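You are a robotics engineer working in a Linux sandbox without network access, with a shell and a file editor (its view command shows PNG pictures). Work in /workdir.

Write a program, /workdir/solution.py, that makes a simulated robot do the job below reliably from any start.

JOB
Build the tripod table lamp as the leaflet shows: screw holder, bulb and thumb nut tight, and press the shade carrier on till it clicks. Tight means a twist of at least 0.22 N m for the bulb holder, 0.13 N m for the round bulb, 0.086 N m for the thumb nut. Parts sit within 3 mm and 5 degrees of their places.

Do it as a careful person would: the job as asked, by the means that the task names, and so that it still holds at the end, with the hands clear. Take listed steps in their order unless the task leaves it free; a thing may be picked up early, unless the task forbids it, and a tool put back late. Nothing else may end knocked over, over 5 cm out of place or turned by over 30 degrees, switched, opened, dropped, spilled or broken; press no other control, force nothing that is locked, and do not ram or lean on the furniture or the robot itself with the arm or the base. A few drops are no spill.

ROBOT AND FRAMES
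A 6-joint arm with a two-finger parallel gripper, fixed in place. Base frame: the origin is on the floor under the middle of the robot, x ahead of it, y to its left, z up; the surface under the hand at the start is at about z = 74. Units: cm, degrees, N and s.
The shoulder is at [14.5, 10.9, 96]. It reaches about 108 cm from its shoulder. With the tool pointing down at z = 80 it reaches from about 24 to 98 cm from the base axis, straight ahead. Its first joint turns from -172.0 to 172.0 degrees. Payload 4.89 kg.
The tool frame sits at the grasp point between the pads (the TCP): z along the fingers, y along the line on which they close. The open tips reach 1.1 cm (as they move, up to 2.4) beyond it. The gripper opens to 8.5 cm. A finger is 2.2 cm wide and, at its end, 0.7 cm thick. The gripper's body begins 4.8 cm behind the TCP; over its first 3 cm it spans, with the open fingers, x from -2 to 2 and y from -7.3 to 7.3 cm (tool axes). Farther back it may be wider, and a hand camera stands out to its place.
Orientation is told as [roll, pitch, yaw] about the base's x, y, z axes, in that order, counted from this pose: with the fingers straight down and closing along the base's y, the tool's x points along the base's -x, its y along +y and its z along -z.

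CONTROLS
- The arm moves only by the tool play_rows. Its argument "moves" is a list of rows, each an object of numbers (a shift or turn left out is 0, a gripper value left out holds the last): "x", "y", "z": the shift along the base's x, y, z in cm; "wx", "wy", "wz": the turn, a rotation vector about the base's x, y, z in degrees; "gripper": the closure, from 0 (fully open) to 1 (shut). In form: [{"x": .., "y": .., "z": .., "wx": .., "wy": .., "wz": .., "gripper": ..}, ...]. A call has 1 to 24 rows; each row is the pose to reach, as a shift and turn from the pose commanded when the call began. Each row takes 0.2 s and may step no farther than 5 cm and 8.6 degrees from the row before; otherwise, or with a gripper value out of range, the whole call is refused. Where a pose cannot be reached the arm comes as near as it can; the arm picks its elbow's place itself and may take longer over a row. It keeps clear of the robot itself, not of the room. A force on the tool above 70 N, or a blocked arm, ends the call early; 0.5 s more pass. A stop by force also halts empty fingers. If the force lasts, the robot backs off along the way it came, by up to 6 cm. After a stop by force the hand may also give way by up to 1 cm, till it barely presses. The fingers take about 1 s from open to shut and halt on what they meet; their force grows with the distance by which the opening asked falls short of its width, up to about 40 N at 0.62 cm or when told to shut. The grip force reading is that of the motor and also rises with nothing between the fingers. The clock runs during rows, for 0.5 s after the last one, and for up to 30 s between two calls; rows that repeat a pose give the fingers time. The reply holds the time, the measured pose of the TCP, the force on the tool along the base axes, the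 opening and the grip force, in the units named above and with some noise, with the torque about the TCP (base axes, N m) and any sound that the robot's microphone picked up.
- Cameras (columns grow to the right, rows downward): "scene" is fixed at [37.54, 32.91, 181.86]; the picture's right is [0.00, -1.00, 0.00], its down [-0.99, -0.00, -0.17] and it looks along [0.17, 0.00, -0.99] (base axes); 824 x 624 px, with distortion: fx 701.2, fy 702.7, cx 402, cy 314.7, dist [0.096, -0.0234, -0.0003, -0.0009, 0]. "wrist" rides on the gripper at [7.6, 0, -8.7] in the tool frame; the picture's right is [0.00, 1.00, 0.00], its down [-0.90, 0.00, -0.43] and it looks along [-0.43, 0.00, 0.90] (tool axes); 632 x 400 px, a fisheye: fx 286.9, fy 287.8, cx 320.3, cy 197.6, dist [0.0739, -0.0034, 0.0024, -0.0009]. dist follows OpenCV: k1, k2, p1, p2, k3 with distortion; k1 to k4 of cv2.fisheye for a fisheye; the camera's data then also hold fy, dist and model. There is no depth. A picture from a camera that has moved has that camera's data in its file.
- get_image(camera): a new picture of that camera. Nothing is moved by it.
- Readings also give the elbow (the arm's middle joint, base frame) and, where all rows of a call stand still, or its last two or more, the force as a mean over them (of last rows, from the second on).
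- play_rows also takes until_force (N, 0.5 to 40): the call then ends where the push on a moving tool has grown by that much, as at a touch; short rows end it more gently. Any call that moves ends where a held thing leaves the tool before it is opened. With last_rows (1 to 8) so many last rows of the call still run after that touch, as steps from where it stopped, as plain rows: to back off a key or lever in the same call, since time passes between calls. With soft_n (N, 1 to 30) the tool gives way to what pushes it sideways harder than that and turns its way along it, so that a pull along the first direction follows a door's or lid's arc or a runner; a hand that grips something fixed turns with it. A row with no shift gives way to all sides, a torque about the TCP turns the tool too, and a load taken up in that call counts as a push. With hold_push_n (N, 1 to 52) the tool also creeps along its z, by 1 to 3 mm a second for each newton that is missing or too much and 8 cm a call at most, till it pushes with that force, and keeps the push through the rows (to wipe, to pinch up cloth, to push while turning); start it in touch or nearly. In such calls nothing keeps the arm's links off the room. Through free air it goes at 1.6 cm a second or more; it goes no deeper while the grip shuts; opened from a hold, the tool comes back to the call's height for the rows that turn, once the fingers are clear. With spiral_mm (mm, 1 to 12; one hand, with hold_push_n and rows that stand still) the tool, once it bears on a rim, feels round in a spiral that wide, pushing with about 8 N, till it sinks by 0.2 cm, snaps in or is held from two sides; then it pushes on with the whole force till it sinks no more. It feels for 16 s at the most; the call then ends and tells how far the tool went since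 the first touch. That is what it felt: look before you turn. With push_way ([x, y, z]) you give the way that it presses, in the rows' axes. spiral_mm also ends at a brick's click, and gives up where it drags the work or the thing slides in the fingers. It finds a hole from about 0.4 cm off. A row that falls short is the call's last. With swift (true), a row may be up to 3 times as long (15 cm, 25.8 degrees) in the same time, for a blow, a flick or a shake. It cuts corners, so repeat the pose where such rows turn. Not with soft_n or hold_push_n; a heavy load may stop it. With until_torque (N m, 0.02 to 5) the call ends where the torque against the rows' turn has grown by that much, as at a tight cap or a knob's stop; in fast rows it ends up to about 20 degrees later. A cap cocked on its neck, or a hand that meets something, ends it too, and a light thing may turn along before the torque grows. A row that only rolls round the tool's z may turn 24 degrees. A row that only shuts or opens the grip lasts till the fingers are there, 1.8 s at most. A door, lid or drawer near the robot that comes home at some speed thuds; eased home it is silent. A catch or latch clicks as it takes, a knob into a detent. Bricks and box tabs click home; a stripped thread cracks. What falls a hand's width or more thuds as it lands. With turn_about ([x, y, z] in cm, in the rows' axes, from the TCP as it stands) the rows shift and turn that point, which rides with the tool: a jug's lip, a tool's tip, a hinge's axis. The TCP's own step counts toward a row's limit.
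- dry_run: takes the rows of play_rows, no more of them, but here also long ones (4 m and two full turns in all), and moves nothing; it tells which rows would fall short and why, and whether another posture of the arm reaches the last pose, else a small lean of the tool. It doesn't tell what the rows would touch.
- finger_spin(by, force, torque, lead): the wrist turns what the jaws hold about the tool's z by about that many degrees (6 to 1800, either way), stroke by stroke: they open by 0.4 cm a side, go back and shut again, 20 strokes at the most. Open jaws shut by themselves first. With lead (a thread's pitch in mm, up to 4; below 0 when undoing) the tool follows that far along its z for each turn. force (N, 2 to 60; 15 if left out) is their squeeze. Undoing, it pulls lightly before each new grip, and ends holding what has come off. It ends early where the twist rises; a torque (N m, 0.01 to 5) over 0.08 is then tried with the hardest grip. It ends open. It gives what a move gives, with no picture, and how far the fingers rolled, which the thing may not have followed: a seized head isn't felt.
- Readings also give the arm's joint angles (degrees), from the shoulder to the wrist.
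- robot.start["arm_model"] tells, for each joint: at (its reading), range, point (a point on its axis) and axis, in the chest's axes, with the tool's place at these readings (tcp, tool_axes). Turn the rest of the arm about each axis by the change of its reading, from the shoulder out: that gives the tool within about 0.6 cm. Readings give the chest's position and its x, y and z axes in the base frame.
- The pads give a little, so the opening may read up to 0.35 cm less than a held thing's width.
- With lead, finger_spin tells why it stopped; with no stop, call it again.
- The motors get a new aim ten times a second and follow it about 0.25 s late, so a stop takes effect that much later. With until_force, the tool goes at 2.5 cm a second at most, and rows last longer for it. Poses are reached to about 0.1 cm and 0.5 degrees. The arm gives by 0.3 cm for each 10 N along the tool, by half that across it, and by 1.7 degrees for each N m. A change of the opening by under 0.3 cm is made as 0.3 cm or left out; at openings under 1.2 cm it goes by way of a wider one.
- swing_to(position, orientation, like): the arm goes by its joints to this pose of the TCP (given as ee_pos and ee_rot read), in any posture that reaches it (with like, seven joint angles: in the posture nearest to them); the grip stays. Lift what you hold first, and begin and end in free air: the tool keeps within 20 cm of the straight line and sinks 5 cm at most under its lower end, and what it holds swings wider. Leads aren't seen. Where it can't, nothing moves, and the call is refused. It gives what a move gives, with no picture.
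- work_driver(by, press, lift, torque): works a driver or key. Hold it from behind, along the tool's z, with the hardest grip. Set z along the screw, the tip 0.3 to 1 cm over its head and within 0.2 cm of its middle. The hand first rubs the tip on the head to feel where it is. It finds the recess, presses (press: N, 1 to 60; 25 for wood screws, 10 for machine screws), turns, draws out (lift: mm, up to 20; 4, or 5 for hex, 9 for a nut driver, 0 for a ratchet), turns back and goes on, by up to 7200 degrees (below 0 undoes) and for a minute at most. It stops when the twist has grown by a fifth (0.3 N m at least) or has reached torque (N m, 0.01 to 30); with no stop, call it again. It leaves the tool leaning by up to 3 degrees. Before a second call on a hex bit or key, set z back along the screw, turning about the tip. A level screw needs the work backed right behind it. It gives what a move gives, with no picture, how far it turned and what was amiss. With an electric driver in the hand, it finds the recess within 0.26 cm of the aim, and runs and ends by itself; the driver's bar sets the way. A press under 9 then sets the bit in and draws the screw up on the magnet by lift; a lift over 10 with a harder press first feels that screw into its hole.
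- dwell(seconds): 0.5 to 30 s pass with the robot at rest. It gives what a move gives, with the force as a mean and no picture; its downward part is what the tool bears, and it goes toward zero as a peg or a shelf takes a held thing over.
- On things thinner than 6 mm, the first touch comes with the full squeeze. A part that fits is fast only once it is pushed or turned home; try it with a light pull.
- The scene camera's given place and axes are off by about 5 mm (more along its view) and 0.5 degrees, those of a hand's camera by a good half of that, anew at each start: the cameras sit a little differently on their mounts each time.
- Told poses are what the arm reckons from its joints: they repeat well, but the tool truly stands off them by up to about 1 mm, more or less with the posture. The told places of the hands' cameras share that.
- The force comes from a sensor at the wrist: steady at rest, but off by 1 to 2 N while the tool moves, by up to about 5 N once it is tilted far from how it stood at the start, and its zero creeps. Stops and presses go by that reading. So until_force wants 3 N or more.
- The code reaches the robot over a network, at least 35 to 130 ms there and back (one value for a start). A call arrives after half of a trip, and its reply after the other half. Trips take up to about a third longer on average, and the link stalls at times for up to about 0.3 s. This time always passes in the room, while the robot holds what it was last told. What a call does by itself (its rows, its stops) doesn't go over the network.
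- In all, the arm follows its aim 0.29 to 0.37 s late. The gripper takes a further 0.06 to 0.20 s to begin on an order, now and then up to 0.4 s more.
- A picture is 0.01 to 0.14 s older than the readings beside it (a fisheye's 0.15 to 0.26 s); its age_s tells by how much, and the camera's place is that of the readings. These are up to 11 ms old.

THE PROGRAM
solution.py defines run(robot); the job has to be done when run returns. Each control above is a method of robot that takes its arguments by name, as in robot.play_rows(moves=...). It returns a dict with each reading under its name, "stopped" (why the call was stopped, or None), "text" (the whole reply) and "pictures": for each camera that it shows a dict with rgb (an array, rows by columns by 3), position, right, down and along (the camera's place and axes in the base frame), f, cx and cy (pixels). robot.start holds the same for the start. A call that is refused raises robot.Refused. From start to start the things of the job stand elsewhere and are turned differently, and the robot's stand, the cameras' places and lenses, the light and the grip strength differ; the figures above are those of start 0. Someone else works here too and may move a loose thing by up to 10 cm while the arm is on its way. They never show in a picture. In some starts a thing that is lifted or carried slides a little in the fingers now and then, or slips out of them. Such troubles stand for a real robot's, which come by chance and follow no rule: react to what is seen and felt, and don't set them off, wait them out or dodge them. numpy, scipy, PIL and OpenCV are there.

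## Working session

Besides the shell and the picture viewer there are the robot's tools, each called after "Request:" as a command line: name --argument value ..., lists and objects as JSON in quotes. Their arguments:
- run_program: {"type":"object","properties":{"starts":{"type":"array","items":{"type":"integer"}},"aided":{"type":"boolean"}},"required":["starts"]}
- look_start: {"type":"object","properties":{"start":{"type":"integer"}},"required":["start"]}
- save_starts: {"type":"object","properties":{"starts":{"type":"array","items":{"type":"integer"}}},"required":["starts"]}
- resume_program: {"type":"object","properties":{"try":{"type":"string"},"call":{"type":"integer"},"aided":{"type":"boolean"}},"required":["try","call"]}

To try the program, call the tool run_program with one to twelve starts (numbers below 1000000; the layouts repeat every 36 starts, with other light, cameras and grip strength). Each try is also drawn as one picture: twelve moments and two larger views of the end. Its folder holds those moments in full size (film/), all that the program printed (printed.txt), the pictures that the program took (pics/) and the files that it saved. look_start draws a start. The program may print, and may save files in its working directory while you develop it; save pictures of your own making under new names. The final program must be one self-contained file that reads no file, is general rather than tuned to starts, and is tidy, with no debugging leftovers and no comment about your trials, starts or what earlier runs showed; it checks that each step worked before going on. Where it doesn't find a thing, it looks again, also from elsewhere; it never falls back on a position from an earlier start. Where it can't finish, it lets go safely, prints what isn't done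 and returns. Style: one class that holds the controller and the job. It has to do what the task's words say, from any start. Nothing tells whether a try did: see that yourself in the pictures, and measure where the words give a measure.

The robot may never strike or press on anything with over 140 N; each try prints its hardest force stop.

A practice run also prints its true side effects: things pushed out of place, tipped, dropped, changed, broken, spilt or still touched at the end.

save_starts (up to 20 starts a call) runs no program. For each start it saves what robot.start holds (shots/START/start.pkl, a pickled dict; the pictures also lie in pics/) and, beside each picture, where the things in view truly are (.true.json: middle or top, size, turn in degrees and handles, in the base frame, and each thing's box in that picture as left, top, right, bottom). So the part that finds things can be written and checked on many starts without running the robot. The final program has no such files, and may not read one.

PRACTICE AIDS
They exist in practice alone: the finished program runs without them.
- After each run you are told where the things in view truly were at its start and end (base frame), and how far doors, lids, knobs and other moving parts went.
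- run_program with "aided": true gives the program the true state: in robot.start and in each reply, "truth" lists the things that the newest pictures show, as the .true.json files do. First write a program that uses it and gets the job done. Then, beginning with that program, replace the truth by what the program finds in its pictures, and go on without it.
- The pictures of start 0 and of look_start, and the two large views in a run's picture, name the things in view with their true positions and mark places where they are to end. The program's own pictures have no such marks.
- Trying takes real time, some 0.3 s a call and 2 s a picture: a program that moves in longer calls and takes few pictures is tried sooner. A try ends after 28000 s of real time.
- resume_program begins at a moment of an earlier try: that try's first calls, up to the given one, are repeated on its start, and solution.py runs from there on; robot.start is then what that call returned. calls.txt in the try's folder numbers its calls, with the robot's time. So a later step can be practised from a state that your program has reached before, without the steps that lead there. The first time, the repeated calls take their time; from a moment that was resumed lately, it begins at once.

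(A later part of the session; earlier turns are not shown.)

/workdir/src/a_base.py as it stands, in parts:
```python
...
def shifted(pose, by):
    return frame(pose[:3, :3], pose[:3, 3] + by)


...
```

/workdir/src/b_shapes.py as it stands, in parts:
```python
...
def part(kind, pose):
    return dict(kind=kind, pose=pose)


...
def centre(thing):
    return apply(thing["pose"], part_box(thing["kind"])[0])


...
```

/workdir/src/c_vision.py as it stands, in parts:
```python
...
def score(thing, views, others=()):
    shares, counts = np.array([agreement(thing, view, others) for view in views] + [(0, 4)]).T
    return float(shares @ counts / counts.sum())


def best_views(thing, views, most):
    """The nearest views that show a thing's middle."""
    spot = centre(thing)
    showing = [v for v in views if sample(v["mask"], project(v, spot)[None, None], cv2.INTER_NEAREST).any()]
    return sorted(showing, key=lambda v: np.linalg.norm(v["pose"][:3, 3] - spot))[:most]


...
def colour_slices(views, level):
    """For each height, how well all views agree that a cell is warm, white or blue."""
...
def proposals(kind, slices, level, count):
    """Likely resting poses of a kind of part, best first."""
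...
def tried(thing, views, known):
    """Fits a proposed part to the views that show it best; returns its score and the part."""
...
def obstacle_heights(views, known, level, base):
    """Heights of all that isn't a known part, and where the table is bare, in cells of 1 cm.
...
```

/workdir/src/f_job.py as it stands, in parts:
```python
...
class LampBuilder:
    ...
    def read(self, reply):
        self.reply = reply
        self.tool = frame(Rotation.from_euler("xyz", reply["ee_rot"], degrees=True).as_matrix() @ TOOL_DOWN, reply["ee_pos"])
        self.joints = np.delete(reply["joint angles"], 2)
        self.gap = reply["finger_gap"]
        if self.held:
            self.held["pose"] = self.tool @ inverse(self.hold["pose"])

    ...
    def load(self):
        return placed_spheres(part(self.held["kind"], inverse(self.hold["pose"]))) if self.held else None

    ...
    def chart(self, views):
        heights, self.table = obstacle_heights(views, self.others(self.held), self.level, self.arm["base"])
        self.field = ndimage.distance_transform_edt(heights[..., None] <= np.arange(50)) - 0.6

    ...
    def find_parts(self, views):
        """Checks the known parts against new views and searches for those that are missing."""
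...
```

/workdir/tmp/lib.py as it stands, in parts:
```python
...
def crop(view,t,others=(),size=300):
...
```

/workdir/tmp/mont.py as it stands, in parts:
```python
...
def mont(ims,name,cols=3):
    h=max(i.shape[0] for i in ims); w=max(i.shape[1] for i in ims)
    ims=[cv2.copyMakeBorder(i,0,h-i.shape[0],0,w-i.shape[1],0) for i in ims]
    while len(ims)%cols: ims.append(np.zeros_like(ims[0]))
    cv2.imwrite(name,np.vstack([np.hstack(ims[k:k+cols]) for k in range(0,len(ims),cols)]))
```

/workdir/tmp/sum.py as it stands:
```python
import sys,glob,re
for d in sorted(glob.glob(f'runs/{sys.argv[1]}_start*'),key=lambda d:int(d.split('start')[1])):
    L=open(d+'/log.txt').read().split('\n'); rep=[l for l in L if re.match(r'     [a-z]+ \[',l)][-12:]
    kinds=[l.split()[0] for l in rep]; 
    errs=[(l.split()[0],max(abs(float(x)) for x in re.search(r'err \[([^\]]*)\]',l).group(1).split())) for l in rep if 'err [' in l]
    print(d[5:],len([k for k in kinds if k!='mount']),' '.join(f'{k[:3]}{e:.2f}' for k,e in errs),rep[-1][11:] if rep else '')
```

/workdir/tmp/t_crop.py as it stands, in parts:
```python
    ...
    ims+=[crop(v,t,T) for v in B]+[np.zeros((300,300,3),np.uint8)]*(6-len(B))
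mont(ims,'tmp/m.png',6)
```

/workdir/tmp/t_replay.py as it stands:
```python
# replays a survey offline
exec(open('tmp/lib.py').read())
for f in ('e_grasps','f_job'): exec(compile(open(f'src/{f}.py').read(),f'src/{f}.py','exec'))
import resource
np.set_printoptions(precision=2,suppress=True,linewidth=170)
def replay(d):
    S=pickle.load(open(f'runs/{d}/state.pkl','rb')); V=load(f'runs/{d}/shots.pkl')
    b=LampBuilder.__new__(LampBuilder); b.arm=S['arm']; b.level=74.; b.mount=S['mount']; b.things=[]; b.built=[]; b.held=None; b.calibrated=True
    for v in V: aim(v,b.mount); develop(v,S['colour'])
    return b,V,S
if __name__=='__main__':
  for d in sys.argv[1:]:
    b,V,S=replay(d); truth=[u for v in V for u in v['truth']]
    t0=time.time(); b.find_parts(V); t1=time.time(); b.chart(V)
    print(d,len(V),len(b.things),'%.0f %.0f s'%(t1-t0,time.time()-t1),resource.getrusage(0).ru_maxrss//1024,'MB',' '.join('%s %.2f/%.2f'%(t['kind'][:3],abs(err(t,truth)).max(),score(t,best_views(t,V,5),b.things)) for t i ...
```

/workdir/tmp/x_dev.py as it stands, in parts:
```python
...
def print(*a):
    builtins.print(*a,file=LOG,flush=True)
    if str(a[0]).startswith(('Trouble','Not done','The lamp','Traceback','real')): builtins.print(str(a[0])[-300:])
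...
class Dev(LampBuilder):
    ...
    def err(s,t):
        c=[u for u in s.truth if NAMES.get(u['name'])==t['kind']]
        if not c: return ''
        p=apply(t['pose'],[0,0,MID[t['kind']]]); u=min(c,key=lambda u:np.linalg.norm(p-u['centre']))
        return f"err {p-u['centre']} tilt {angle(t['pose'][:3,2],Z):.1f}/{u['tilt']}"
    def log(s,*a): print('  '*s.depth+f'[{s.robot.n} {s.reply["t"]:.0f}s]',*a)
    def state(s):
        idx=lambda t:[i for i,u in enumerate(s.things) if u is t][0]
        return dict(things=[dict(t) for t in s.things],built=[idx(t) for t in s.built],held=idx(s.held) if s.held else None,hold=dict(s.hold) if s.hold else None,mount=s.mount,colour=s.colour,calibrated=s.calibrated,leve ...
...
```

Request:
run_program --starts '[17,21,22,23,24,25,26,27]' --aided true

```text
start 17: the program ran to its end; ended at 114 s after 67 calls; force stops 0; side effects: none; picture: runs/032_start17/film.png
truly, at the start (base frame, cm): lamp foot middle [28.0, 70.9, 82.1], turned -129.0 degrees; lamp leg middle [43.1, 63.2, 74.7], turned -51.0 degrees; lamp leg middle [53.4, 56.5, 74.7], turned -60.0 degrees; lamp leg middle [59.9, 48.3, 74.7], turned -57.0 degrees; lamp hub middle [31.6, 55.3, 75.0], turned -21.0 degrees; drum shade middle [18.2, 93.0, 79.3], turned 72.0 degrees; bulb holder middle [40.5, 45.5, 75.8], turned 56.0 degrees; round bulb middle [32.0, 36.9, 75.5], turned -3.0 degrees; shade carrier middle [19.5, 49.2, 75.8], turned -107.0 degrees; thumb nut middle [20.8, 60.5, 75.2], turned 168.0 degrees
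truly, at the end (base frame, cm): lamp foot middle [28.0, 70.9, 82.1], turned -129.0 degrees; lamp leg middle [43.1, 63.2, 74.7], turned -51.0 degrees; lamp leg middle [53.4, 56.5, 74.7], turned -60.0 degrees; lamp leg middle [59.9, 48.3, 74.7], turned -57.0 degrees; lamp hub middle [31.6, 55.3, 75.0], turned -21.0 degrees; drum shade middle [18.2, 93.0, 79.3], turned 72.0 degrees; bulb holder middle [40.5, 45.5, 75.8], turned 56.0 degrees; round bulb middle [32.0, 36.9, 75.5], turned -3.0 degrees; shade carrier middle [19.5, 49.2, 75.8], turned -107.0 degrees; thumb nut middle [20.8, 60.5, 75.2], turned 168.0 degrees; bulb stand middle [49.9, 36.4, 75.0], turned -45.0 degrees; lamp leaflet middle [56.1, 80.9, 87.3], turned -45.0 degrees; block letter middle [53.4, 28.6, 77.4], turned -45.0 degrees; block letter middle [59.8, 35.0, 77.4], turned -45.0 degrees
real 85 s cpu 17 s mem 258 MB

start 21: the program ran to its end; ended at 92 s after 53 calls; force stops 0; side effects: none; picture: runs/032_start21/film.png
truly, at the start (base frame, cm): lamp foot middle [65.3, 22.0, 82.1], turned 0.0 degrees; lamp leg middle [61.4, 7.6, 74.7], turned -97.0 degrees; lamp leg middle [70.0, -2.3, 74.7], turned -75.0 degrees; lamp leg middle [73.4, -14.0, 74.7], turned -85.0 degrees; lamp hub middle [49.4, 27.6, 75.0], turned -104.0 degrees; drum shade middle [68.3, 42.4, 79.3], turned 5.0 degrees; bulb holder middle [48.6, 2.7, 75.8], turned 74.0 degrees; round bulb middle [48.5, 14.8, 75.5], turned -139.0 degrees; shade carrier middle [49.6, 50.2, 75.8], turned 70.0 degrees; thumb nut middle [42.0, 34.2, 75.2], turned 176.0 degrees; block letter middle [53.0, -22.5, 77.4], turned -90.0 degrees; bulb stand middle [56.0, -14.5, 75.0], turned -90.0 degrees; block letter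 middle [62.0, -22.5, 77.4], turned -90.0 degrees; block letter middle [53.0, -30.5, 77.4], turned -90.0 degrees; block letter middle [62.0, -30.5, 77.4], turned -90.0 degrees; block letter middle [53.0, -38.5, 77.4], turned -90.0 degrees
truly, at the end (base frame, cm): lamp foot middle [65.3, 22.0, 82.1], turned 0.0 degrees; lamp leg middle [61.4, 7.6, 74.7], turned -97.0 degrees; lamp leg middle [70.0, -2.3, 74.7], turned -75.0 degrees; lamp leg middle [73.4, -14.0, 74.7], turned -85.0 degrees; lamp hub middle [49.4, 27.6, 75.0], turned -104.0 degrees; drum shade middle [68.3, 42.4, 79.3], turned 5.0 degrees; bulb holder middle [48.6, 2.7, 75.8], turned 74.0 degrees; round bulb middle [48.5, 14.8, 75.5], turned -139.0 degrees; shade carrier middle [49.6, 50.2, 75.8], turned 70.0 degrees; thumb nut middle [42.0, 34.2, 75.2], turned 176.0 degrees; bulb stand middle [56.0, -14.5, 75.0], turned -90.0 degrees; lamp leaflet middle [91.6, 14.8, 87.3], turned -90.0 degrees; block letter middle [53.0, -22.5, 77.4], turned -90.0 degrees; block letter middle [62.0, -22.5, 77.4], turned -90.0 degrees
real 58 s cpu 15 s mem 246 MB

start 22: the program ran to its end; ended at 121 s after 67 calls; force stops 0; side effects: none; picture: runs/032_start22/film.png
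truly, at the start (base frame, cm): lamp foot middle [26.3, 70.5, 82.1], turned 139.0 degrees; lamp leg middle [48.5, 72.8, 74.7], turned -45.0 degrees; lamp leg middle [53.1, 67.3, 74.7], turned -43.0 degrees; lamp leg middle [62.8, 59.7, 74.7], turned -20.0 degrees; lamp hub middle [20.4, 54.3, 75.0], turned -158.0 degrees; drum shade middle [5.8, 84.7, 79.3], turned -31.0 degrees; bulb holder middle [67.7, 71.4, 75.8], turned 46.0 degrees; round bulb middle [35.3, 56.6, 75.5], turned 149.0 degrees; shade carrier middle [41.5, 77.2, 75.8], turned -47.0 degrees; thumb nut middle [28.3, 89.2, 75.2], turned -85.0 degrees; block letter middle [53.4, 42.8, 77.4], turned -45.0 degrees; bulb stand middle [49.9, 50.6, 75.0], turned -45.0 degrees; block letter middle [59.0, 37.1, 77.4], turned -45.0 degrees
truly, at the end (base frame, cm): lamp foot middle [26.3, 70.5, 82.1], turned 139.0 degrees; lamp leg middle [48.5, 72.8, 74.7], turned -45.0 degrees; lamp leg middle [53.1, 67.3, 74.7], turned -43.0 degrees; lamp leg middle [62.8, 59.7, 74.7], turned -20.0 degrees; lamp hub middle [20.4, 54.3, 75.0], turned -158.0 degrees; drum shade middle [5.8, 84.7, 79.3], turned -31.0 degrees; bulb holder middle [67.7, 71.4, 75.8], turned 46.0 degrees; round bulb middle [35.3, 56.6, 75.5], turned 149.0 degrees; shade carrier middle [41.5, 77.2, 75.8], turned -47.0 degrees; thumb nut middle [28.3, 89.2, 75.2], turned -85.0 degrees; bulb stand middle [49.9, 50.6, 75.0], turned -45.0 degrees; block letter middle [53.4, 42.8, 77.4], turned -45.0 degrees; block letter middle [59.8, 49.1, 77.4], turned -45.0 degrees; block letter middle [59.0, 37.1, 77.4], turned -45.0 degrees
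real 90 s cpu 18 s mem 258 MB

start 23: the program ran to its end; ended at 116 s after 65 calls; force stops 0; side effects: none; picture: runs/032_start23/film.png
truly, at the start (base frame, cm): lamp foot middle [46.5, 68.4, 82.1], turned -102.0 degrees; lamp leg middle [62.4, 58.5, 74.7], turned -45.0 degrees; lamp leg middle [67.9, 53.7, 74.7], turned -45.0 degrees; lamp leg middle [73.2, 48.4, 74.7], turned -45.0 degrees; lamp hub middle [52.7, 37.6, 75.0], turned 63.0 degrees; drum shade middle [29.3, 93.5, 79.3], turned 133.0 degrees; bulb holder middle [41.0, 43.9, 75.8], turned -129.0 degrees; round bulb middle [83.2, 54.2, 75.5], turned 124.0 degrees; shade carrier middle [29.8, 56.3, 75.8], turned 11.0 degrees; thumb nut middle [28.2, 70.9, 75.2], turned 174.0 degrees; bulb stand middle [64.0, 36.4, 75.0], turned -45.0 degrees; block letter middle [67.5, 28.6, 77.4], turned -45.0 degrees; block letter middle [73.9, 35.0, 77.4], turned -45.0 degrees; block letter middle [73.2, 23.0, 77.4], turned -45.0 degrees
truly, at the end (base frame, cm): lamp foot middle [46.5, 68.4, 82.1], turned -102.0 degrees; lamp leg middle [62.4, 58.5, 74.7], turned -45.0 degrees; lamp leg middle [67.9, 53.7, 74.7], turned -45.0 degrees; lamp leg middle [73.2, 48.4, 74.7], turned -45.0 degrees; lamp hub middle [52.7, 37.6, 75.0], turned 63.0 degrees; drum shade middle [29.3, 93.5, 79.3], turned 133.0 degrees; bulb holder middle [41.0, 43.9, 75.8], turned -129.0 degrees; round bulb middle [83.2, 54.2, 75.5], turned 124.0 degrees; shade carrier middle [29.8, 56.3, 75.8], turned 11.0 degrees; lamp leaflet middle [67.4, 80.6, 87.3], turned -42.0 degrees; bulb stand middle [64.0, 36.4, 75.0], turned -45.0 degrees; block letter middle [67.5, 28.6, 77.4], turned -45.0 degrees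; block letter middle [73.9, 35.0, 77.4], turned -45.0 degrees
real 87 s cpu 18 s mem 255 MB

start 24: the program ran to its end; ended at 115 s after 64 calls; force stops 0; side effects: none; picture: runs/032_start24/film.png
truly, at the start (base frame, cm): lamp foot middle [49.1, 76.5, 82.1], turned -20.0 degrees; lamp leg middle [60.4, 65.8, 74.7], turned -32.0 degrees; lamp leg middle [68.6, 61.6, 74.7], turned -42.0 degrees; lamp leg middle [72.2, 54.3, 74.7], turned -42.0 degrees; lamp hub middle [37.8, 65.5, 75.0], turned 11.0 degrees; drum shade middle [30.0, 92.4, 79.3], turned -24.0 degrees; bulb holder middle [44.2, 48.7, 75.8], turned 78.0 degrees; round bulb middle [85.6, 65.6, 75.5], turned -31.0 degrees; shade carrier middle [22.1, 60.7, 75.8], turned 159.0 degrees; thumb nut middle [34.5, 55.2, 75.2], turned -31.0 degrees; block letter middle [67.5, 35.7, 77.4], turned -45.0 degrees; bulb stand middle [64.0, 43.5, 75.0], turned -45.0 degrees; block letter middle [73.9, 42.1, 77.4], turned -45.0 degrees; block letter middle [73.2, 30.1, 77.4], turned -45.0 degrees; block letter middle [79.5, 36.4, 77.4], turned -45.0 degrees; block letter middle [78.8, 24.4, 77.4], turned -45.0 degrees
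truly, at the end (base frame, cm): lamp foot middle [49.1, 76.5, 82.1], turned -20.0 degrees; lamp leg middle [60.4, 65.8, 74.7], turned -32.0 degrees; lamp leg middle [68.6, 61.6, 74.7], turned -42.0 degrees; lamp leg middle [72.2, 54.3, 74.7], turned -42.0 degrees; lamp hub middle [37.8, 65.5, 75.0], turned 11.0 degrees; drum shade middle [30.0, 92.4, 79.3], turned -24.0 degrees; bulb holder middle [44.2, 48.7, 75.8], turned 78.0 degrees; round bulb middle [85.6, 65.6, 75.5], turned -31.0 degrees; shade carrier middle [22.1, 60.7, 75.8], turned 159.0 degrees; thumb nut middle [34.5, 55.2, 75.2], turned -31.0 degrees; lamp leaflet middle [68.2, 88.9, 87.3], turned -45.0 degrees; bulb stand middle [64.0, 43.5, 75.0], turned -45.0 degrees; block letter middle [67.5, 35.7, 77.4], turned -45.0 degrees; block letter middle [73.9, 42.1, 77.4], turned -45.0 degrees
real 87 s cpu 18 s mem 257 MB

start 25: the program ran to its end; ended at 113 s after 67 calls; force stops 0; side effects: none; picture: runs/032_start25/film.png
truly, at the start (base frame, cm): lamp foot middle [16.8, 63.4, 82.1], turned -5.0 degrees; lamp leg middle [45.7, 64.8, 74.7], turned -48.0 degrees; lamp leg middle [54.9, 63.0, 74.7], turned -44.0 degrees; lamp leg middle [63.4, 53.6, 74.7], turned -61.0 degrees; lamp hub middle [44.9, 76.2, 75.0], turned -177.0 degrees; drum shade middle [21.9, 99.6, 79.3], turned -48.0 degrees; bulb holder middle [36.0, 33.5, 75.8], turned 5.0 degrees; round bulb middle [38.0, 55.1, 75.5], turned 128.0 degrees; shade carrier middle [36.9, 71.8, 75.8], turned -136.0 degrees; thumb nut middle [34.2, 87.4, 75.2], turned -50.0 degrees
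truly, at the end (base frame, cm): lamp foot middle [16.8, 63.4, 82.1], turned -5.0 degrees; lamp leg middle [45.7, 64.8, 74.7], turned -48.0 degrees; lamp leg middle [54.9, 63.0, 74.7], turned -44.0 degrees; lamp leg middle [63.4, 53.6, 74.7], turned -61.0 degrees; lamp hub middle [44.9, 76.2, 75.0], turned -177.0 degrees; drum shade middle [21.9, 99.6, 79.3], turned -48.0 degrees; bulb holder middle [36.0, 33.5, 75.8], turned 5.0 degrees; round bulb middle [38.0, 55.1, 75.5], turned 128.0 degrees; shade carrier middle [36.9, 71.8, 75.8], turned -136.0 degrees; thumb nut middle [34.2, 87.4, 75.2], turned -50.0 degrees; bulb stand middle [49.9, 43.5, 75.0], turned -45.0 degrees; block letter middle [53.4, 35.7, 77.4], turned -45.0 degrees
real 89 s cpu 17 s mem 258 MB

start 26: the program ran to its end; ended at 99 s after 56 calls; force stops 0; side effects: none; picture: runs/032_start26/film.png
truly, at the start (base frame, cm): lamp foot middle [62.0, 23.5, 82.1], turned -90.0 degrees; lamp leg middle [66.6, 9.7, 74.7], turned -101.0 degrees; lamp leg middle [72.4, 0.5, 74.7], turned -82.0 degrees; lamp leg middle [70.3, -8.6, 74.7], turned -77.0 degrees; lamp hub middle [48.2, 11.2, 75.0], turned -107.0 degrees; drum shade middle [66.2, 50.5, 79.3], turned 77.0 degrees; bulb holder middle [35.6, 13.9, 75.8], turned -84.0 degrees; round bulb middle [55.1, -0.2, 75.5], turned 5.0 degrees; shade carrier middle [75.0, 30.2, 75.8], turned 93.0 degrees; thumb nut middle [67.1, 33.3, 75.2], turned 32.0 degrees
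truly, at the end (base frame, cm): lamp foot middle [62.0, 23.5, 82.1], turned -90.0 degrees; lamp leg middle [66.6, 9.7, 74.7], turned -101.0 degrees; lamp leg middle [72.4, 0.5, 74.7], turned -82.0 degrees; lamp leg middle [70.3, -8.6, 74.7], turned -77.0 degrees; lamp hub middle [48.2, 11.2, 75.0], turned -107.0 degrees; drum shade middle [66.2, 50.5, 79.3], turned 77.0 degrees; bulb holder middle [35.6, 13.9, 75.8], turned -84.0 degrees; round bulb middle [55.1, -0.2, 75.5], turned 5.0 degrees; shade carrier middle [75.0, 30.2, 75.8], turned 93.0 degrees; thumb nut middle [67.1, 33.3, 75.2], turned 32.0 degrees; lamp leaflet middle [91.9, 17.5, 87.3], turned -90.0 degrees; bulb stand middle [56.0, -9.5, 75.0], turned -90.0 degrees; block letter middle [53.0, -17.5, 77.4], turned -90.0 degrees; block letter middle [62.0, -17.5, 77.4], turned -90.0 degrees
real 78 s cpu 16 s mem 249 MB

start 27: the program ran to its end; ended at 113 s after 67 calls; force stops 0; side effects: none; picture: runs/032_start27/film.png
truly, at the start (base frame, cm): lamp foot middle [29.1, 72.1, 82.1], turned 82.0 degrees; lamp leg middle [48.3, 65.6, 74.7], turned -47.0 degrees; lamp leg middle [51.9, 58.4, 74.7], turned -42.0 degrees; lamp leg middle [60.1, 54.3, 74.7], turned -53.0 degrees; lamp hub middle [39.0, 56.9, 75.0], turned 58.0 degrees; drum shade middle [17.9, 96.5, 79.3], turned 169.0 degrees; bulb holder middle [36.8, 27.4, 75.8], turned -74.0 degrees; round bulb middle [27.7, 48.5, 75.5], turned -103.0 degrees; shade carrier middle [14.4, 56.6, 75.8], turned -40.0 degrees; thumb nut middle [8.0, 75.7, 75.2], turned -90.0 degrees; block letter middle [53.4, 35.7, 77.4], turned -45.0 degrees; block letter middle [59.0, 30.1, 77.4], turned -45.0 degrees; bulb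 stand middle [49.9, 43.5, 75.0], turned -45.0 degrees; block letter middle [59.8, 42.1, 77.4], turned -45.0 degrees; block letter middle [64.7, 24.4, 77.4], turned -45.0 degrees; block letter middle [65.4, 36.4, 77.4], turned -45.0 degrees
truly, at the end (base frame, cm): lamp foot middle [29.1, 72.1, 82.1], turned 82.0 degrees; lamp leg middle [48.3, 65.6, 74.7], turned -47.0 degrees; lamp leg middle [51.9, 58.4, 74.7], turned -42.0 degrees; lamp leg middle [60.1, 54.3, 74.7], turned -53.0 degrees; lamp hub middle [39.0, 56.9, 75.0], turned 58.0 degrees; drum shade middle [17.9, 96.5, 79.3], turned 169.0 degrees; bulb holder middle [36.8, 27.4, 75.8], turned -74.0 degrees; round bulb middle [27.7, 48.5, 75.5], turned -103.0 degrees; shade carrier middle [14.4, 56.6, 75.8], turned -40.0 degrees; thumb nut middle [8.0, 75.7, 75.2], turned -90.0 degrees; bulb stand middle [49.9, 43.5, 75.0], turned -45.0 degrees; lamp leaflet middle [56.9, 85.2, 87.3], turned -44.0 degrees; block letter middle [53.4, 35.7, 77.4], turned -45.0 degrees; block letter middle [59.8, 42.1, 77.4], turned -45.0 degrees
real 87 s cpu 17 s mem 258 MB
```

Request:
run_program --starts '[28,29,30,31,32,33,34,35]' --aided true

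```text
start 28: the program ran to its end; ended at 114 s after 65 calls; force stops 0; side effects: none; picture: runs/033_start28/film.png
truly, at the start (base frame, cm): lamp foot middle [37.8, 56.9, 82.1], turned -45.0 degrees; lamp leg middle [50.9, 50.8, 74.7], turned -28.0 degrees; lamp leg middle [62.4, 48.4, 74.7], turned -42.0 degrees; lamp leg middle [70.1, 43.9, 74.7], turned -42.0 degrees; lamp hub middle [45.6, 68.4, 75.0], turned -166.0 degrees; drum shade middle [30.7, 90.3, 79.3], turned -48.0 degrees; bulb holder middle [21.5, 51.2, 75.8], turned -114.0 degrees; round bulb middle [28.9, 45.8, 75.5], turned 158.0 degrees; shade carrier middle [26.0, 62.5, 76.7], turned 61.0 degrees; thumb nut middle [5.5, 57.2, 75.2], turned 22.0 degrees
truly, at the end (base frame, cm): lamp foot middle [37.8, 56.9, 82.1], turned -45.0 degrees; lamp leg middle [50.9, 50.8, 74.7], turned -28.0 degrees; lamp leg middle [62.4, 48.4, 74.7], turned -42.0 degrees; lamp leg middle [70.1, 43.9, 74.7], turned -42.0 degrees; lamp hub middle [45.6, 68.4, 75.0], turned -166.0 degrees; drum shade middle [30.7, 90.3, 79.3], turned -48.0 degrees; bulb holder middle [21.5, 51.2, 75.8], turned -114.0 degrees; round bulb middle [28.9, 45.8, 75.5], turned 158.0 degrees; shade carrier middle [26.0, 62.5, 76.7], turned 61.0 degrees; thumb nut middle [5.5, 57.2, 75.2], turned 22.0 degrees; bulb stand middle [56.9, 29.3, 75.0], turned -45.0 degrees; block letter middle [60.5, 21.6, 77.4], turned -45.0 degrees; block letter middle [66.8, 27.9, 77.4], turned -45.0 degrees; lamp leaflet middle [63.2, 73.8, 87.3], turned -45.0 degrees
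real 89 s cpu 17 s mem 255 MB

start 29: the program ran to its end; ended at 114 s after 67 calls; force stops 0; side effects: none; picture: runs/033_start29/film.png
truly, at the start (base frame, cm): lamp foot middle [30.5, 69.2, 82.1], turned -62.0 degrees; lamp leg middle [45.9, 63.4, 74.7], turned -41.0 degrees; lamp leg middle [50.2, 57.3, 74.7], turned -45.0 degrees; lamp leg middle [54.9, 49.6, 74.7], turned -31.0 degrees; lamp hub middle [18.5, 53.2, 75.0], turned 17.0 degrees; drum shade middle [15.4, 86.7, 79.3], turned 52.0 degrees; bulb holder middle [29.3, 49.5, 75.8], turned -40.0 degrees; round bulb middle [37.5, 31.4, 75.5], turned -114.0 degrees; shade carrier middle [1.3, 59.8, 75.8], turned 27.0 degrees; thumb nut middle [9.7, 72.5, 75.2], turned 41.0 degrees; bulb stand middle [46.3, 40.0, 75.0], turned -45.0 degrees; block letter middle [49.9, 32.2, 77.4], turned -45.0 degrees; block letter middle [56.2, 38.5, 77.4], turned -45.0 degrees; block letter middle [55.5, 26.5, 77.4], turned -45.0 degrees; block letter middle [61.9, 32.9, 77.4], turned -45.0 degrees
truly, at the end (base frame, cm): lamp foot middle [30.5, 69.2, 82.1], turned -62.0 degrees; lamp leg middle [45.9, 63.4, 74.7], turned -41.0 degrees; lamp leg middle [50.2, 57.3, 74.7], turned -45.0 degrees; lamp leg middle [54.9, 49.6, 74.7], turned -31.0 degrees; lamp hub middle [18.5, 53.2, 75.0], turned 17.0 degrees; drum shade middle [15.4, 86.7, 79.3], turned 52.0 degrees; bulb holder middle [29.3, 49.5, 75.8], turned -40.0 degrees; round bulb middle [37.5, 31.4, 75.5], turned -114.0 degrees; shade carrier middle [1.3, 59.8, 75.8], turned 27.0 degrees; thumb nut middle [9.7, 72.5, 75.2], turned 41.0 degrees; bulb stand middle [46.3, 40.0, 75.0], turned -45.0 degrees; block letter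 middle [49.9, 32.2, 77.4], turned -45.0 degrees; block letter middle [56.2, 38.5, 77.4], turned -45.0 degrees; lamp leaflet middle [52.6, 84.4, 87.3], turned -45.0 degrees; block letter middle [55.5, 26.5, 77.4], turned -45.0 degrees; block letter middle [61.9, 32.9, 77.4], turned -45.0 degrees
real 93 s cpu 17 s mem 258 MB

start 30: the program ran to its end; ended at 115 s after 67 calls; force stops 0; side effects: none; picture: runs/033_start30/film.png
truly, at the start (base frame, cm): lamp foot middle [40.0, 51.5, 82.1], turned 16.0 degrees; lamp leg middle [55.5, 66.1, 74.7], turned -45.0 degrees; lamp leg middle [62.2, 62.5, 74.7], turned -45.0 degrees; lamp leg middle [71.3, 57.3, 74.7], turned -48.0 degrees; lamp hub middle [52.5, 74.5, 75.0], turned -34.0 degrees; drum shade middle [31.8, 87.8, 79.3], turned 37.0 degrees; bulb holder middle [42.6, 72.4, 75.8], turned 114.0 degrees; round bulb middle [61.1, 47.6, 75.5], turned -134.0 degrees; shade carrier middle [18.8, 68.1, 75.8], turned 78.0 degrees; thumb nut middle [2.2, 85.1, 75.2], turned 115.0 degrees; bulb stand middle [56.9, 43.5, 75.0], turned -45.0 degrees; block letter middle [60.5, 35.7, 77.4], turned -45.0 degrees; block letter middle [66.8, 42.1, 77.4], turned -45.0 degrees; block letter middle [66.1, 30.1, 77.4], turned -45.0 degrees; block letter middle [72.5, 36.4, 77.4], turned -45.0 degrees; block letter middle [71.8, 24.4, 77.4], turned -45.0 degrees
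truly, at the end (base frame, cm): lamp foot middle [40.0, 51.5, 82.1], turned 16.0 degrees; lamp leg middle [55.5, 66.1, 74.7], turned -45.0 degrees; lamp leg middle [62.2, 62.5, 74.7], turned -45.0 degrees; lamp leg middle [71.3, 57.3, 74.7], turned -48.0 degrees; lamp hub middle [52.5, 74.5, 75.0], turned -34.0 degrees; drum shade middle [31.8, 87.8, 79.3], turned 37.0 degrees; bulb holder middle [42.6, 72.4, 75.8], turned 114.0 degrees; round bulb middle [61.1, 47.6, 75.5], turned -134.0 degrees; shade carrier middle [18.8, 68.1, 75.8], turned 78.0 degrees; thumb nut middle [2.2, 85.1, 75.2], turned 115.0 degrees; bulb stand middle [56.9, 43.5, 75.0], turned -45.0 degrees; block letter middle [60.5, 35.7, 77.4], turned -45.0 degrees; block letter middle [66.8, 42.1, 77.4], turned -45.0 degrees; block letter middle [66.1, 30.1, 77.4], turned -45.0 degrees; block letter middle [72.5, 36.4, 77.4], turned -45.0 degrees; block letter middle [71.8, 24.4, 77.4], turned -45.0 degrees
real 92 s cpu 18 s mem 258 MB

start 31: the program ran to its end; ended at 116 s after 67 calls; force stops 0; side effects: none; picture: runs/033_start31/film.png
truly, at the start (base frame, cm): lamp foot middle [34.4, 65.7, 82.1], turned 131.0 degrees; lamp leg middle [57.1, 60.7, 74.7], turned -44.0 degrees; lamp leg middle [60.8, 53.7, 74.7], turned -45.0 degrees; lamp leg middle [71.5, 48.9, 74.7], turned -37.0 degrees; lamp hub middle [41.9, 53.0, 75.0], turned -112.0 degrees; drum shade middle [29.6, 93.1, 79.3], turned -44.0 degrees; bulb holder middle [32.8, 30.0, 75.8], turned -170.0 degrees; round bulb middle [28.3, 48.6, 75.5], turned 6.0 degrees; shade carrier middle [15.5, 69.5, 75.8], turned -76.0 degrees; thumb nut middle [43.3, 74.5, 75.2], turned -112.0 degrees
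truly, at the end (base frame, cm): lamp foot middle [34.4, 65.7, 82.1], turned 131.0 degrees; lamp leg middle [57.1, 60.7, 74.7], turned -44.0 degrees; lamp leg middle [60.8, 53.7, 74.7], turned -45.0 degrees; lamp leg middle [71.5, 48.9, 74.7], turned -37.0 degrees; lamp hub middle [41.9, 53.0, 75.0], turned -112.0 degrees; drum shade middle [29.6, 93.1, 79.3], turned -44.0 degrees; bulb holder middle [32.8, 30.0, 75.8], turned -170.0 degrees; round bulb middle [28.3, 48.6, 75.5], turned 6.0 degrees; shade carrier middle [15.5, 69.5, 75.8], turned -76.0 degrees; thumb nut middle [43.3, 74.5, 75.2], turned -112.0 degrees; bulb stand middle [56.9, 36.4, 75.0], turned -45.0 degrees; block letter middle [60.5, 28.6, 77.4], turned -45.0 degrees; lamp leaflet middle [63.2, 80.9, 87.3], turned -45.0 degrees; block letter middle [66.8, 35.0, 77.4], turned -45.0 degrees
real 86 s cpu 17 s mem 258 MB

start 32: the program ran to its end; ended at 104 s after 58 calls; force stops 0; side effects: none; picture: runs/033_start32/film.png
truly, at the start (base frame, cm): lamp foot middle [67.0, 32.6, 82.1], turned -94.0 degrees; lamp leg middle [66.3, 19.2, 74.7], turned -98.0 degrees; lamp leg middle [70.7, 7.2, 74.7], turned -92.0 degrees; lamp leg middle [70.7, -2.0, 74.7], turned -100.0 degrees; lamp hub middle [53.3, 23.1, 75.0], turned 18.0 degrees; drum shade middle [75.3, 55.6, 79.3], turned -93.0 degrees; bulb holder middle [58.8, 3.4, 75.8], turned -168.0 degrees; round bulb middle [40.2, 13.0, 75.5], turned 11.0 degrees; shade carrier middle [35.8, 51.5, 75.8], turned -62.0 degrees; thumb nut middle [46.9, 39.4, 75.2], turned -53.0 degrees; bulb stand middle [56.0, -4.5, 75.0], turned -90.0 degrees
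truly, at the end (base frame, cm): lamp foot middle [67.0, 32.6, 82.1], turned -94.0 degrees; lamp leg middle [66.3, 19.2, 74.7], turned -98.0 degrees; lamp leg middle [70.7, 7.2, 74.7], turned -92.0 degrees; lamp leg middle [70.7, -2.0, 74.7], turned -100.0 degrees; lamp hub middle [53.3, 23.1, 75.0], turned 18.0 degrees; drum shade middle [75.3, 55.6, 79.3], turned -93.0 degrees; bulb holder middle [58.8, 3.4, 75.8], turned -168.0 degrees; round bulb middle [40.2, 13.0, 75.5], turned 11.0 degrees; shade carrier middle [35.8, 51.5, 75.8], turned -62.0 degrees; thumb nut middle [46.9, 39.4, 75.2], turned -53.0 degrees; bulb stand middle [56.0, -4.5, 75.0], turned -90.0 degrees; lamp leaflet middle [89.5, 18.4, 87.3], turned -90.0 degrees; block letter middle [53.0, -12.5, 77.4], turned -90.0 degrees; block letter middle [62.0, -12.5, 77.4], turned -90.0 degrees
real 73 s cpu 15 s mem 249 MB

start 33: the program ran to its end; ended at 112 s after 64 calls; force stops 0; side effects: none; picture: runs/033_start33/film.png
truly, at the start (base frame, cm): lamp foot middle [32.1, 78.1, 82.1], turned -46.0 degrees; lamp leg middle [52.6, 71.6, 74.7], turned -48.0 degrees; lamp leg middle [58.0, 65.5, 74.7], turned -48.0 degrees; lamp leg middle [62.2, 56.5, 74.7], turned -53.0 degrees; lamp hub middle [38.9, 53.8, 75.0], turned -167.0 degrees; drum shade middle [12.1, 85.9, 79.3], turned 131.0 degrees; bulb holder middle [25.8, 58.1, 75.8], turned -57.0 degrees; round bulb middle [47.2, 60.4, 75.5], turned 55.0 degrees; shade carrier middle [37.5, 90.7, 75.8], turned -140.0 degrees; thumb nut middle [20.5, 67.2, 75.2], turned -16.0 degrees; block letter middle [56.9, 39.2, 77.4], turned -45.0 degrees; block letter middle [62.6, 33.6, 77.4], turned -45.0 degrees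; block letter middle [68.2, 27.9, 77.4], turned -45.0 degrees; bulb stand middle [53.4, 47.0, 75.0], turned -45.0 degrees; block letter middle [63.3, 45.6, 77.4], turned -45.0 degrees; block letter middle [68.9, 40.0, 77.4], turned -45.0 degrees
truly, at the end (base frame, cm): lamp foot middle [32.1, 78.1, 82.1], turned -46.0 degrees; lamp leg middle [52.6, 71.6, 74.7], turned -48.0 degrees; lamp leg middle [58.0, 65.5, 74.7], turned -48.0 degrees; lamp leg middle [62.2, 56.5, 74.7], turned -53.0 degrees; lamp hub middle [38.9, 53.8, 75.0], turned -167.0 degrees; drum shade middle [12.1, 85.9, 79.3], turned 131.0 degrees; bulb holder middle [25.8, 58.1, 75.8], turned -57.0 degrees; round bulb middle [47.2, 60.4, 75.5], turned 55.0 degrees; shade carrier middle [37.5, 90.7, 75.8], turned -140.0 degrees; thumb nut middle [20.5, 67.2, 75.2], turned -16.0 degrees; bulb stand middle [53.4, 47.0, 75.0], turned -45.0 degrees; lamp leaflet middle [59.7, 91.5, 87.3], turned -45.0 degrees; block letter middle [56.9, 39.2, 77.4], turned -45.0 degrees; block letter middle [63.3, 45.6, 77.4], turned -45.0 degrees
real 89 s cpu 18 s mem 244 MB

start 34: the program ran to its end; ended at 230 s after 130 calls; force stops 0; side effects: none; picture: runs/033_start34/film.png
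truly, at the start (base frame, cm): lamp foot middle [31.4, 67.8, 82.1], turned -153.0 degrees; lamp leg middle [44.7, 59.5, 74.7], turned -54.0 degrees; lamp leg middle [51.8, 55.0, 74.7], turned -46.0 degrees; lamp leg middle [60.0, 51.9, 74.7], turned -50.0 degrees; lamp hub middle [35.8, 35.4, 75.0], turned -39.0 degrees; drum shade middle [16.6, 83.8, 79.3], turned 136.0 degrees; bulb holder middle [31.6, 46.4, 75.8], turned 108.0 degrees; round bulb middle [45.0, 33.9, 77.8], turned -57.0 degrees; shade carrier middle [10.5, 62.0, 75.8], turned 37.0 degrees; thumb nut middle [24.1, 55.2, 75.2], turned -179.0 degrees; block letter middle [53.4, 28.6, 77.4], turned -45.0 degrees; bulb stand middle [45.0, 33.9, 75.0], turned -57.0 degrees; block letter middle [59.0, 23.0, 77.4], turned -45.0 degrees; block letter middle [64.7, 17.3, 77.4], turned -45.0 degrees; block letter middle [59.8, 35.0, 77.4], turned -45.0 degrees; block letter middle [65.4, 29.3, 77.4], turned -45.0 degrees
truly, at the end (base frame, cm): lamp foot middle [33.7, 73.5, 82.1], turned -153.0 degrees; lamp leg middle [44.7, 59.5, 74.7], turned -54.0 degrees; lamp leg middle [51.8, 55.0, 74.7], turned -46.0 degrees; lamp leg middle [60.0, 51.9, 74.7], turned -50.0 degrees; lamp hub middle [35.8, 35.4, 75.0], turned -39.0 degrees; drum shade middle [16.6, 83.8, 79.3], turned 136.0 degrees; bulb holder middle [31.6, 46.4, 75.8], turned 108.0 degrees; round bulb middle [45.0, 33.9, 77.8], turned -57.0 degrees; shade carrier middle [10.5, 62.0, 75.8], turned 37.0 degrees; lamp leaflet middle [51.5, 82.4, 87.3], turned -43.0 degrees; bulb stand middle [45.0, 33.9, 75.0], turned -57.0 degrees; block letter middle [59.8, 35.0, 77.4], turned -45.0 degrees; block letter middle [53.4, 28.6, 77.4], turned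 -45.0 degrees
Trouble: the foot isn't where it was seen.
real 116 s cpu 20 s mem 267 MB

start 35: the program ran to its end; ended at 235 s after 129 calls; force stops 0; side effects: none; picture: runs/033_start35/film.png
truly, at the start (base frame, cm): lamp foot middle [35.1, 57.1, 82.1], turned -17.0 degrees; lamp leg middle [53.0, 53.3, 74.7], turned -52.0 degrees; lamp leg middle [55.0, 41.3, 74.7], turned -38.0 degrees; lamp leg middle [69.0, 42.8, 74.7], turned -50.0 degrees; lamp hub middle [46.3, 68.3, 75.0], turned 86.0 degrees; drum shade middle [32.8, 92.3, 79.3], turned 48.0 degrees; bulb holder middle [23.2, 39.9, 75.8], turned 48.0 degrees; round bulb middle [56.3, 21.7, 75.5], turned 115.0 degrees; shade carrier middle [23.4, 74.7, 75.8], turned -82.0 degrees; thumb nut middle [40.9, 74.9, 75.2], turned -150.0 degrees; block letter middle [64.0, 25.1, 77.4], turned -45.0 degrees; bulb stand middle [60.5, 32.9, 75.0], turned -45.0 degrees; block letter middle [69.7, 19.4, 77.4], turned -45.0 degrees; block letter middle [70.4, 31.5, 77.4], turned -45.0 degrees; block letter middle [75.3, 13.8, 77.4], turned -45.0 degrees
truly, at the end (base frame, cm): lamp foot middle [26.0, 57.9, 82.1], turned -18.0 degrees; lamp leg middle [53.0, 53.3, 74.7], turned -52.0 degrees; lamp leg middle [55.0, 41.3, 74.7], turned -38.0 degrees; lamp leg middle [69.0, 42.8, 74.7], turned -50.0 degrees; lamp hub middle [46.3, 68.3, 75.0], turned 86.0 degrees; drum shade middle [32.8, 92.3, 79.3], turned 48.0 degrees; bulb holder middle [23.2, 39.9, 75.8], turned 48.0 degrees; round bulb middle [56.3, 21.7, 75.5], turned 115.0 degrees; shade carrier middle [23.4, 74.7, 75.8], turned -82.0 degrees; thumb nut middle [40.9, 74.9, 75.2], turned -150.0 degrees
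Trouble: the foot isn't where it was seen.
real 113 s cpu 20 s mem 260 MB
```

```bash
cd /workdir && python3 tmp/sum.py 032; python3 tmp/sum.py 033; mkdir -p tmp/st; cat > tmp/mkstates.py <<'E'
exec(open('tmp/t_replay.py').read().split("if __name__")[0])
for i in map(int,sys.argv[1:]):
    d=[x for x in sorted(glob.glob(f'runs/03[0-3]_start{i}')) if os.path.exists(x+'/state.pkl') and 'mount [' in open(x+'/log.txt').read()][-1][5:]
    b,V,S=replay(d)
    if 'Trouble' in open(f'runs/{d}/log.txt').read(): V=V[len(V)//2:]
    b.find_parts(V); b.chart(V); h,_=obstacle_heights(V,b.things,74.,b.arm['base'])
    pickle.dump(dict(things=b.things,field=b.field.astype(np.float16),table=b.table,arm=b.arm,tool=S['tool'],joints=S['joints'],heights=h,run=d),open(f'tmp/st/{i}.pkl','wb'))
    truth=[u for v in V for u in v['truth']]
    print(i,len(b.things),'%.2f'%np.nanmax([abs(err(t,truth)).max() for t in b.things]),'min score %.2f'%min(score(t,best_views(t,V,5),b.things) for t in b.things),end=' | ',flush=True)
E
export OMP_NUM_THREADS=1; python3 tmp/mkstates.py $(seq 0 17) & python3 tmp/mkstates.py $(seq 18 35); wait
```

```text
032_start17 11 foo0.09 sha0.14 leg0.08 leg0.07 leg0.03 hub0.10 hol0.09 bul0.16 sta0.23 car0.04 nut0.07 [ 0.11  0.14 -0.05 -0.16 -0.07 -0.31]
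032_start21 11 foo0.13 sha0.22 leg0.03 leg0.04 leg0.04 hub0.10 hol0.04 bul0.14 sta0.07 car0.19 nut0.07 [-0.24  0.11 -0.98 -0.11  0.15 -0.24]
032_start22 11 foo0.16 sha0.13 leg0.33 leg0.35 leg0.45 hub0.23 hol0.32 bul0.23 sta0.26 car0.26 nut0.14 [ 0.    0.07 -0.37 -0.01  0.02  0.09]
032_start23 11 foo0.06 sha0.16 leg0.16 leg0.13 leg0.09 hub0.03 hol0.04 bul0.07 sta0.07 car0.03 nut0.06 [-0.17 -0.07 -0.34 -0.14  0.15 -0.23]
032_start24 11 foo0.07 sha0.05 leg0.03 leg0.11 leg0.06 hub0.05 hol0.09 bul0.14 sta0.08 car0.10 nut0.07 [ 0.07  0.02 -0.67 -0.07 -0.04 -0.06]
032_start25 11 foo0.15 sha0.14 leg0.22 leg0.20 leg0.27 hub0.16 hol0.13 bul0.30 sta0.12 car0.18 nut0.14 [-0.03 -0.01 -0.23  0.03  0.39  0.26]
032_start26 11 foo0.13 sha0.17 leg0.07 leg0.07 leg0.06 hub0.13 hol0.09 bul0.13 sta0.13 car0.12 nut0.19 [-0.07  0.08  0.04 -0.27 -0.04  0.31]
032_start27 11 foo0.14 sha0.08 leg0.14 leg0.12 leg0.07 hub0.08 hol0.06 bul0.14 sta0.08 car0.12 nut0.08 [-0.29  0.12 -0.61 -0.13  0.03  0.01]
033_start28 11 foo0.10 sha0.09 leg0.05 leg0.07 leg0.07 hub0.14 hol0.12 bul0.08 sta0.11 car0.13 nut0.09 [-0.09  0.17 -0.19 -0.27  0.29 -0.05]
033_start29 11 foo0.07 sha0.02 leg0.15 leg0.21 leg0.23 hub0.07 hol0.11 bul0.16 sta0.11 car0.06 nut0.09 [ 0.    0.2  -0.61  0.42  0.4  -0.13]
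033_start30 11 foo0.12 sha0.22 leg0.24 leg0.25 leg0.21 hub0.25 hol0.15 bul0.21 sta0.12 car0.08 nut0.09 [ 0.12 -0.04  0.26 -0.35  0.14  0.05]
033_start31 11 foo0.17 sha0.15 leg0.09 leg0.09 leg0.19 hub0.20 hol0.25 bul0.31 sta0.23 car0.25 nut0.24 [ 0.09 -0.24 -0.02  0.18 -0.2  -0.13]
033_start32 11 foo0.16 sha0.22 leg0.05 leg0.04 leg0.09 hub0.09 hol0.06 sta0.10 car0.09 nut0.13 [-0.02  0.27 -0.27  0.43  0.09 -0.02]
033_start33 11 foo0.10 sha0.09 leg0.18 leg0.06 leg0.13 hub0.01 hol0.02 bul0.05 sta0.08 car0.09 nut0.05 [ 0.32 -0.14 -0.25  0.21 -0.15  0.16]
033_start34 11 foo0.20 sha0.20 leg0.19 leg0.17 leg0.26 hub0.16 hol0.23 bul44.46 sta0.22 car0.17 nut0.16 [ 0.13  0.26 -0.55 -0.2  -0.32  0.2 ]
033_start35 11 foo0.08 sha0.09 leg0.10 leg0.12 leg0.16 hub0.11 hol0.10 bul0.14 car0.05 nut0.05 [ 0.04 -0.07 -0.12 -0.14 -0.02 -0.  ]
0 11 0.15 min score 0.70 | 18 11 0.17 min score 0.69 | 1 11 0.11 min score 0.69 | 19 11 0.17 min score 0.64 | 2 11 0.19 min score 0.60 | 20 11 0.18 min score 0.57 | 3 11 0.16 min score 0.74 | 21 11 0.22 min score 0.74 | 4 11 0.46 min score 0.52 | 22 11 0.45 min score 0.55 | 5 11 0.23 min score 0.65 | 23 11 0.16 min score 0.63 | 6 11 0.20 min score 0.63 | 24 11 0.14 min score 0.63 | 7 11 0.17 min score 0.53 | 25 11 0.30 min score 0.67 | 8 11 0.19 min score 0.66 | 26 11 0.19 min score 0.65 | 9 11 0.10 min score 0.48 | 27 11 0.14 min score 0.63 | 10 11 0.15 min score 0.66 | 28 11 0.14 min score 0.55 | 11 11 0.19 min score 0.61 | 12 11 0.20 min score 0.64 | 29 11 0.23 min score 0.66 | 13 11 0.24 min score 0.63 | 30 11 0.25 min score 0.63 | 14 11 0.24 min score 0.60 | 31 11 0.31 min score 0.66 | 15 11 0.41 min score 0.45 | 32 11 0.22 min score 0.66 | 16 11 0.22 min score 0.64 | 33 11 0.18 min score 0.55 | 17 11 0.23 min score 0.61 | 34 11 44.46 min score 0.46 |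 35 11 0.17 min score 0.55 | 
```

```bash
cd /workdir && cat > tmp/t_low.py <<'E'
exec(open('tmp/t_replay.py').read().split("if __name__")[0])
ims=[]
for i in map(int,sys.argv[1:]):
    st=pickle.load(open(f'tmp/st/{i}.pkl','rb')); d=st['run']; b,V,S=replay(d); T=st['things']
    if 'Trouble' in open(f'runs/{d}/log.txt').read(): V=V[len(V)//2:]
    L=[min(T,key=lambda t:score(t,best_views(t,V,5),T))]
    if i==34:
        st_=[t for t in T if t['kind']=='stand'][0]; L.append(part('bulb',shifted(st_['pose'],.4*Z))); print(tried(L[-1],V,[st_]))
        print([centre(p).round() for p in proposals('bulb',colour_slices(V,74.),74.,8)])
    for t in L:
        B=best_views(t,V,5); ims+=[crop(v,t,T,240) for v in B]+[np.zeros((240,240,3),np.uint8)]*(5-len(B))
mont(ims,'tmp/m.png',5)
E
python3 tmp/t_low.py 34 15 9 4
```

```text
(0.8334781605806316, {'kind': 'bulb', 'pose': array([[ 1.  ,  0.  ,  0.  , 44.94],
       [ 0.  ,  1.  ,  0.  , 33.68],
       [ 0.  ,  0.  ,  1.  , 74.4 ],
       [ 0.  ,  0.  ,  0.  ,  1.  ]])})
[array([61., 63., 75.]), array([90., 32., 75.]), array([98., 24., 75.]), array([54., 68., 75.]), array([88., 34., 78.]), array([32., 91., 75.]), array([32., 90., 78.]), array([42., 80., 78.])]
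```

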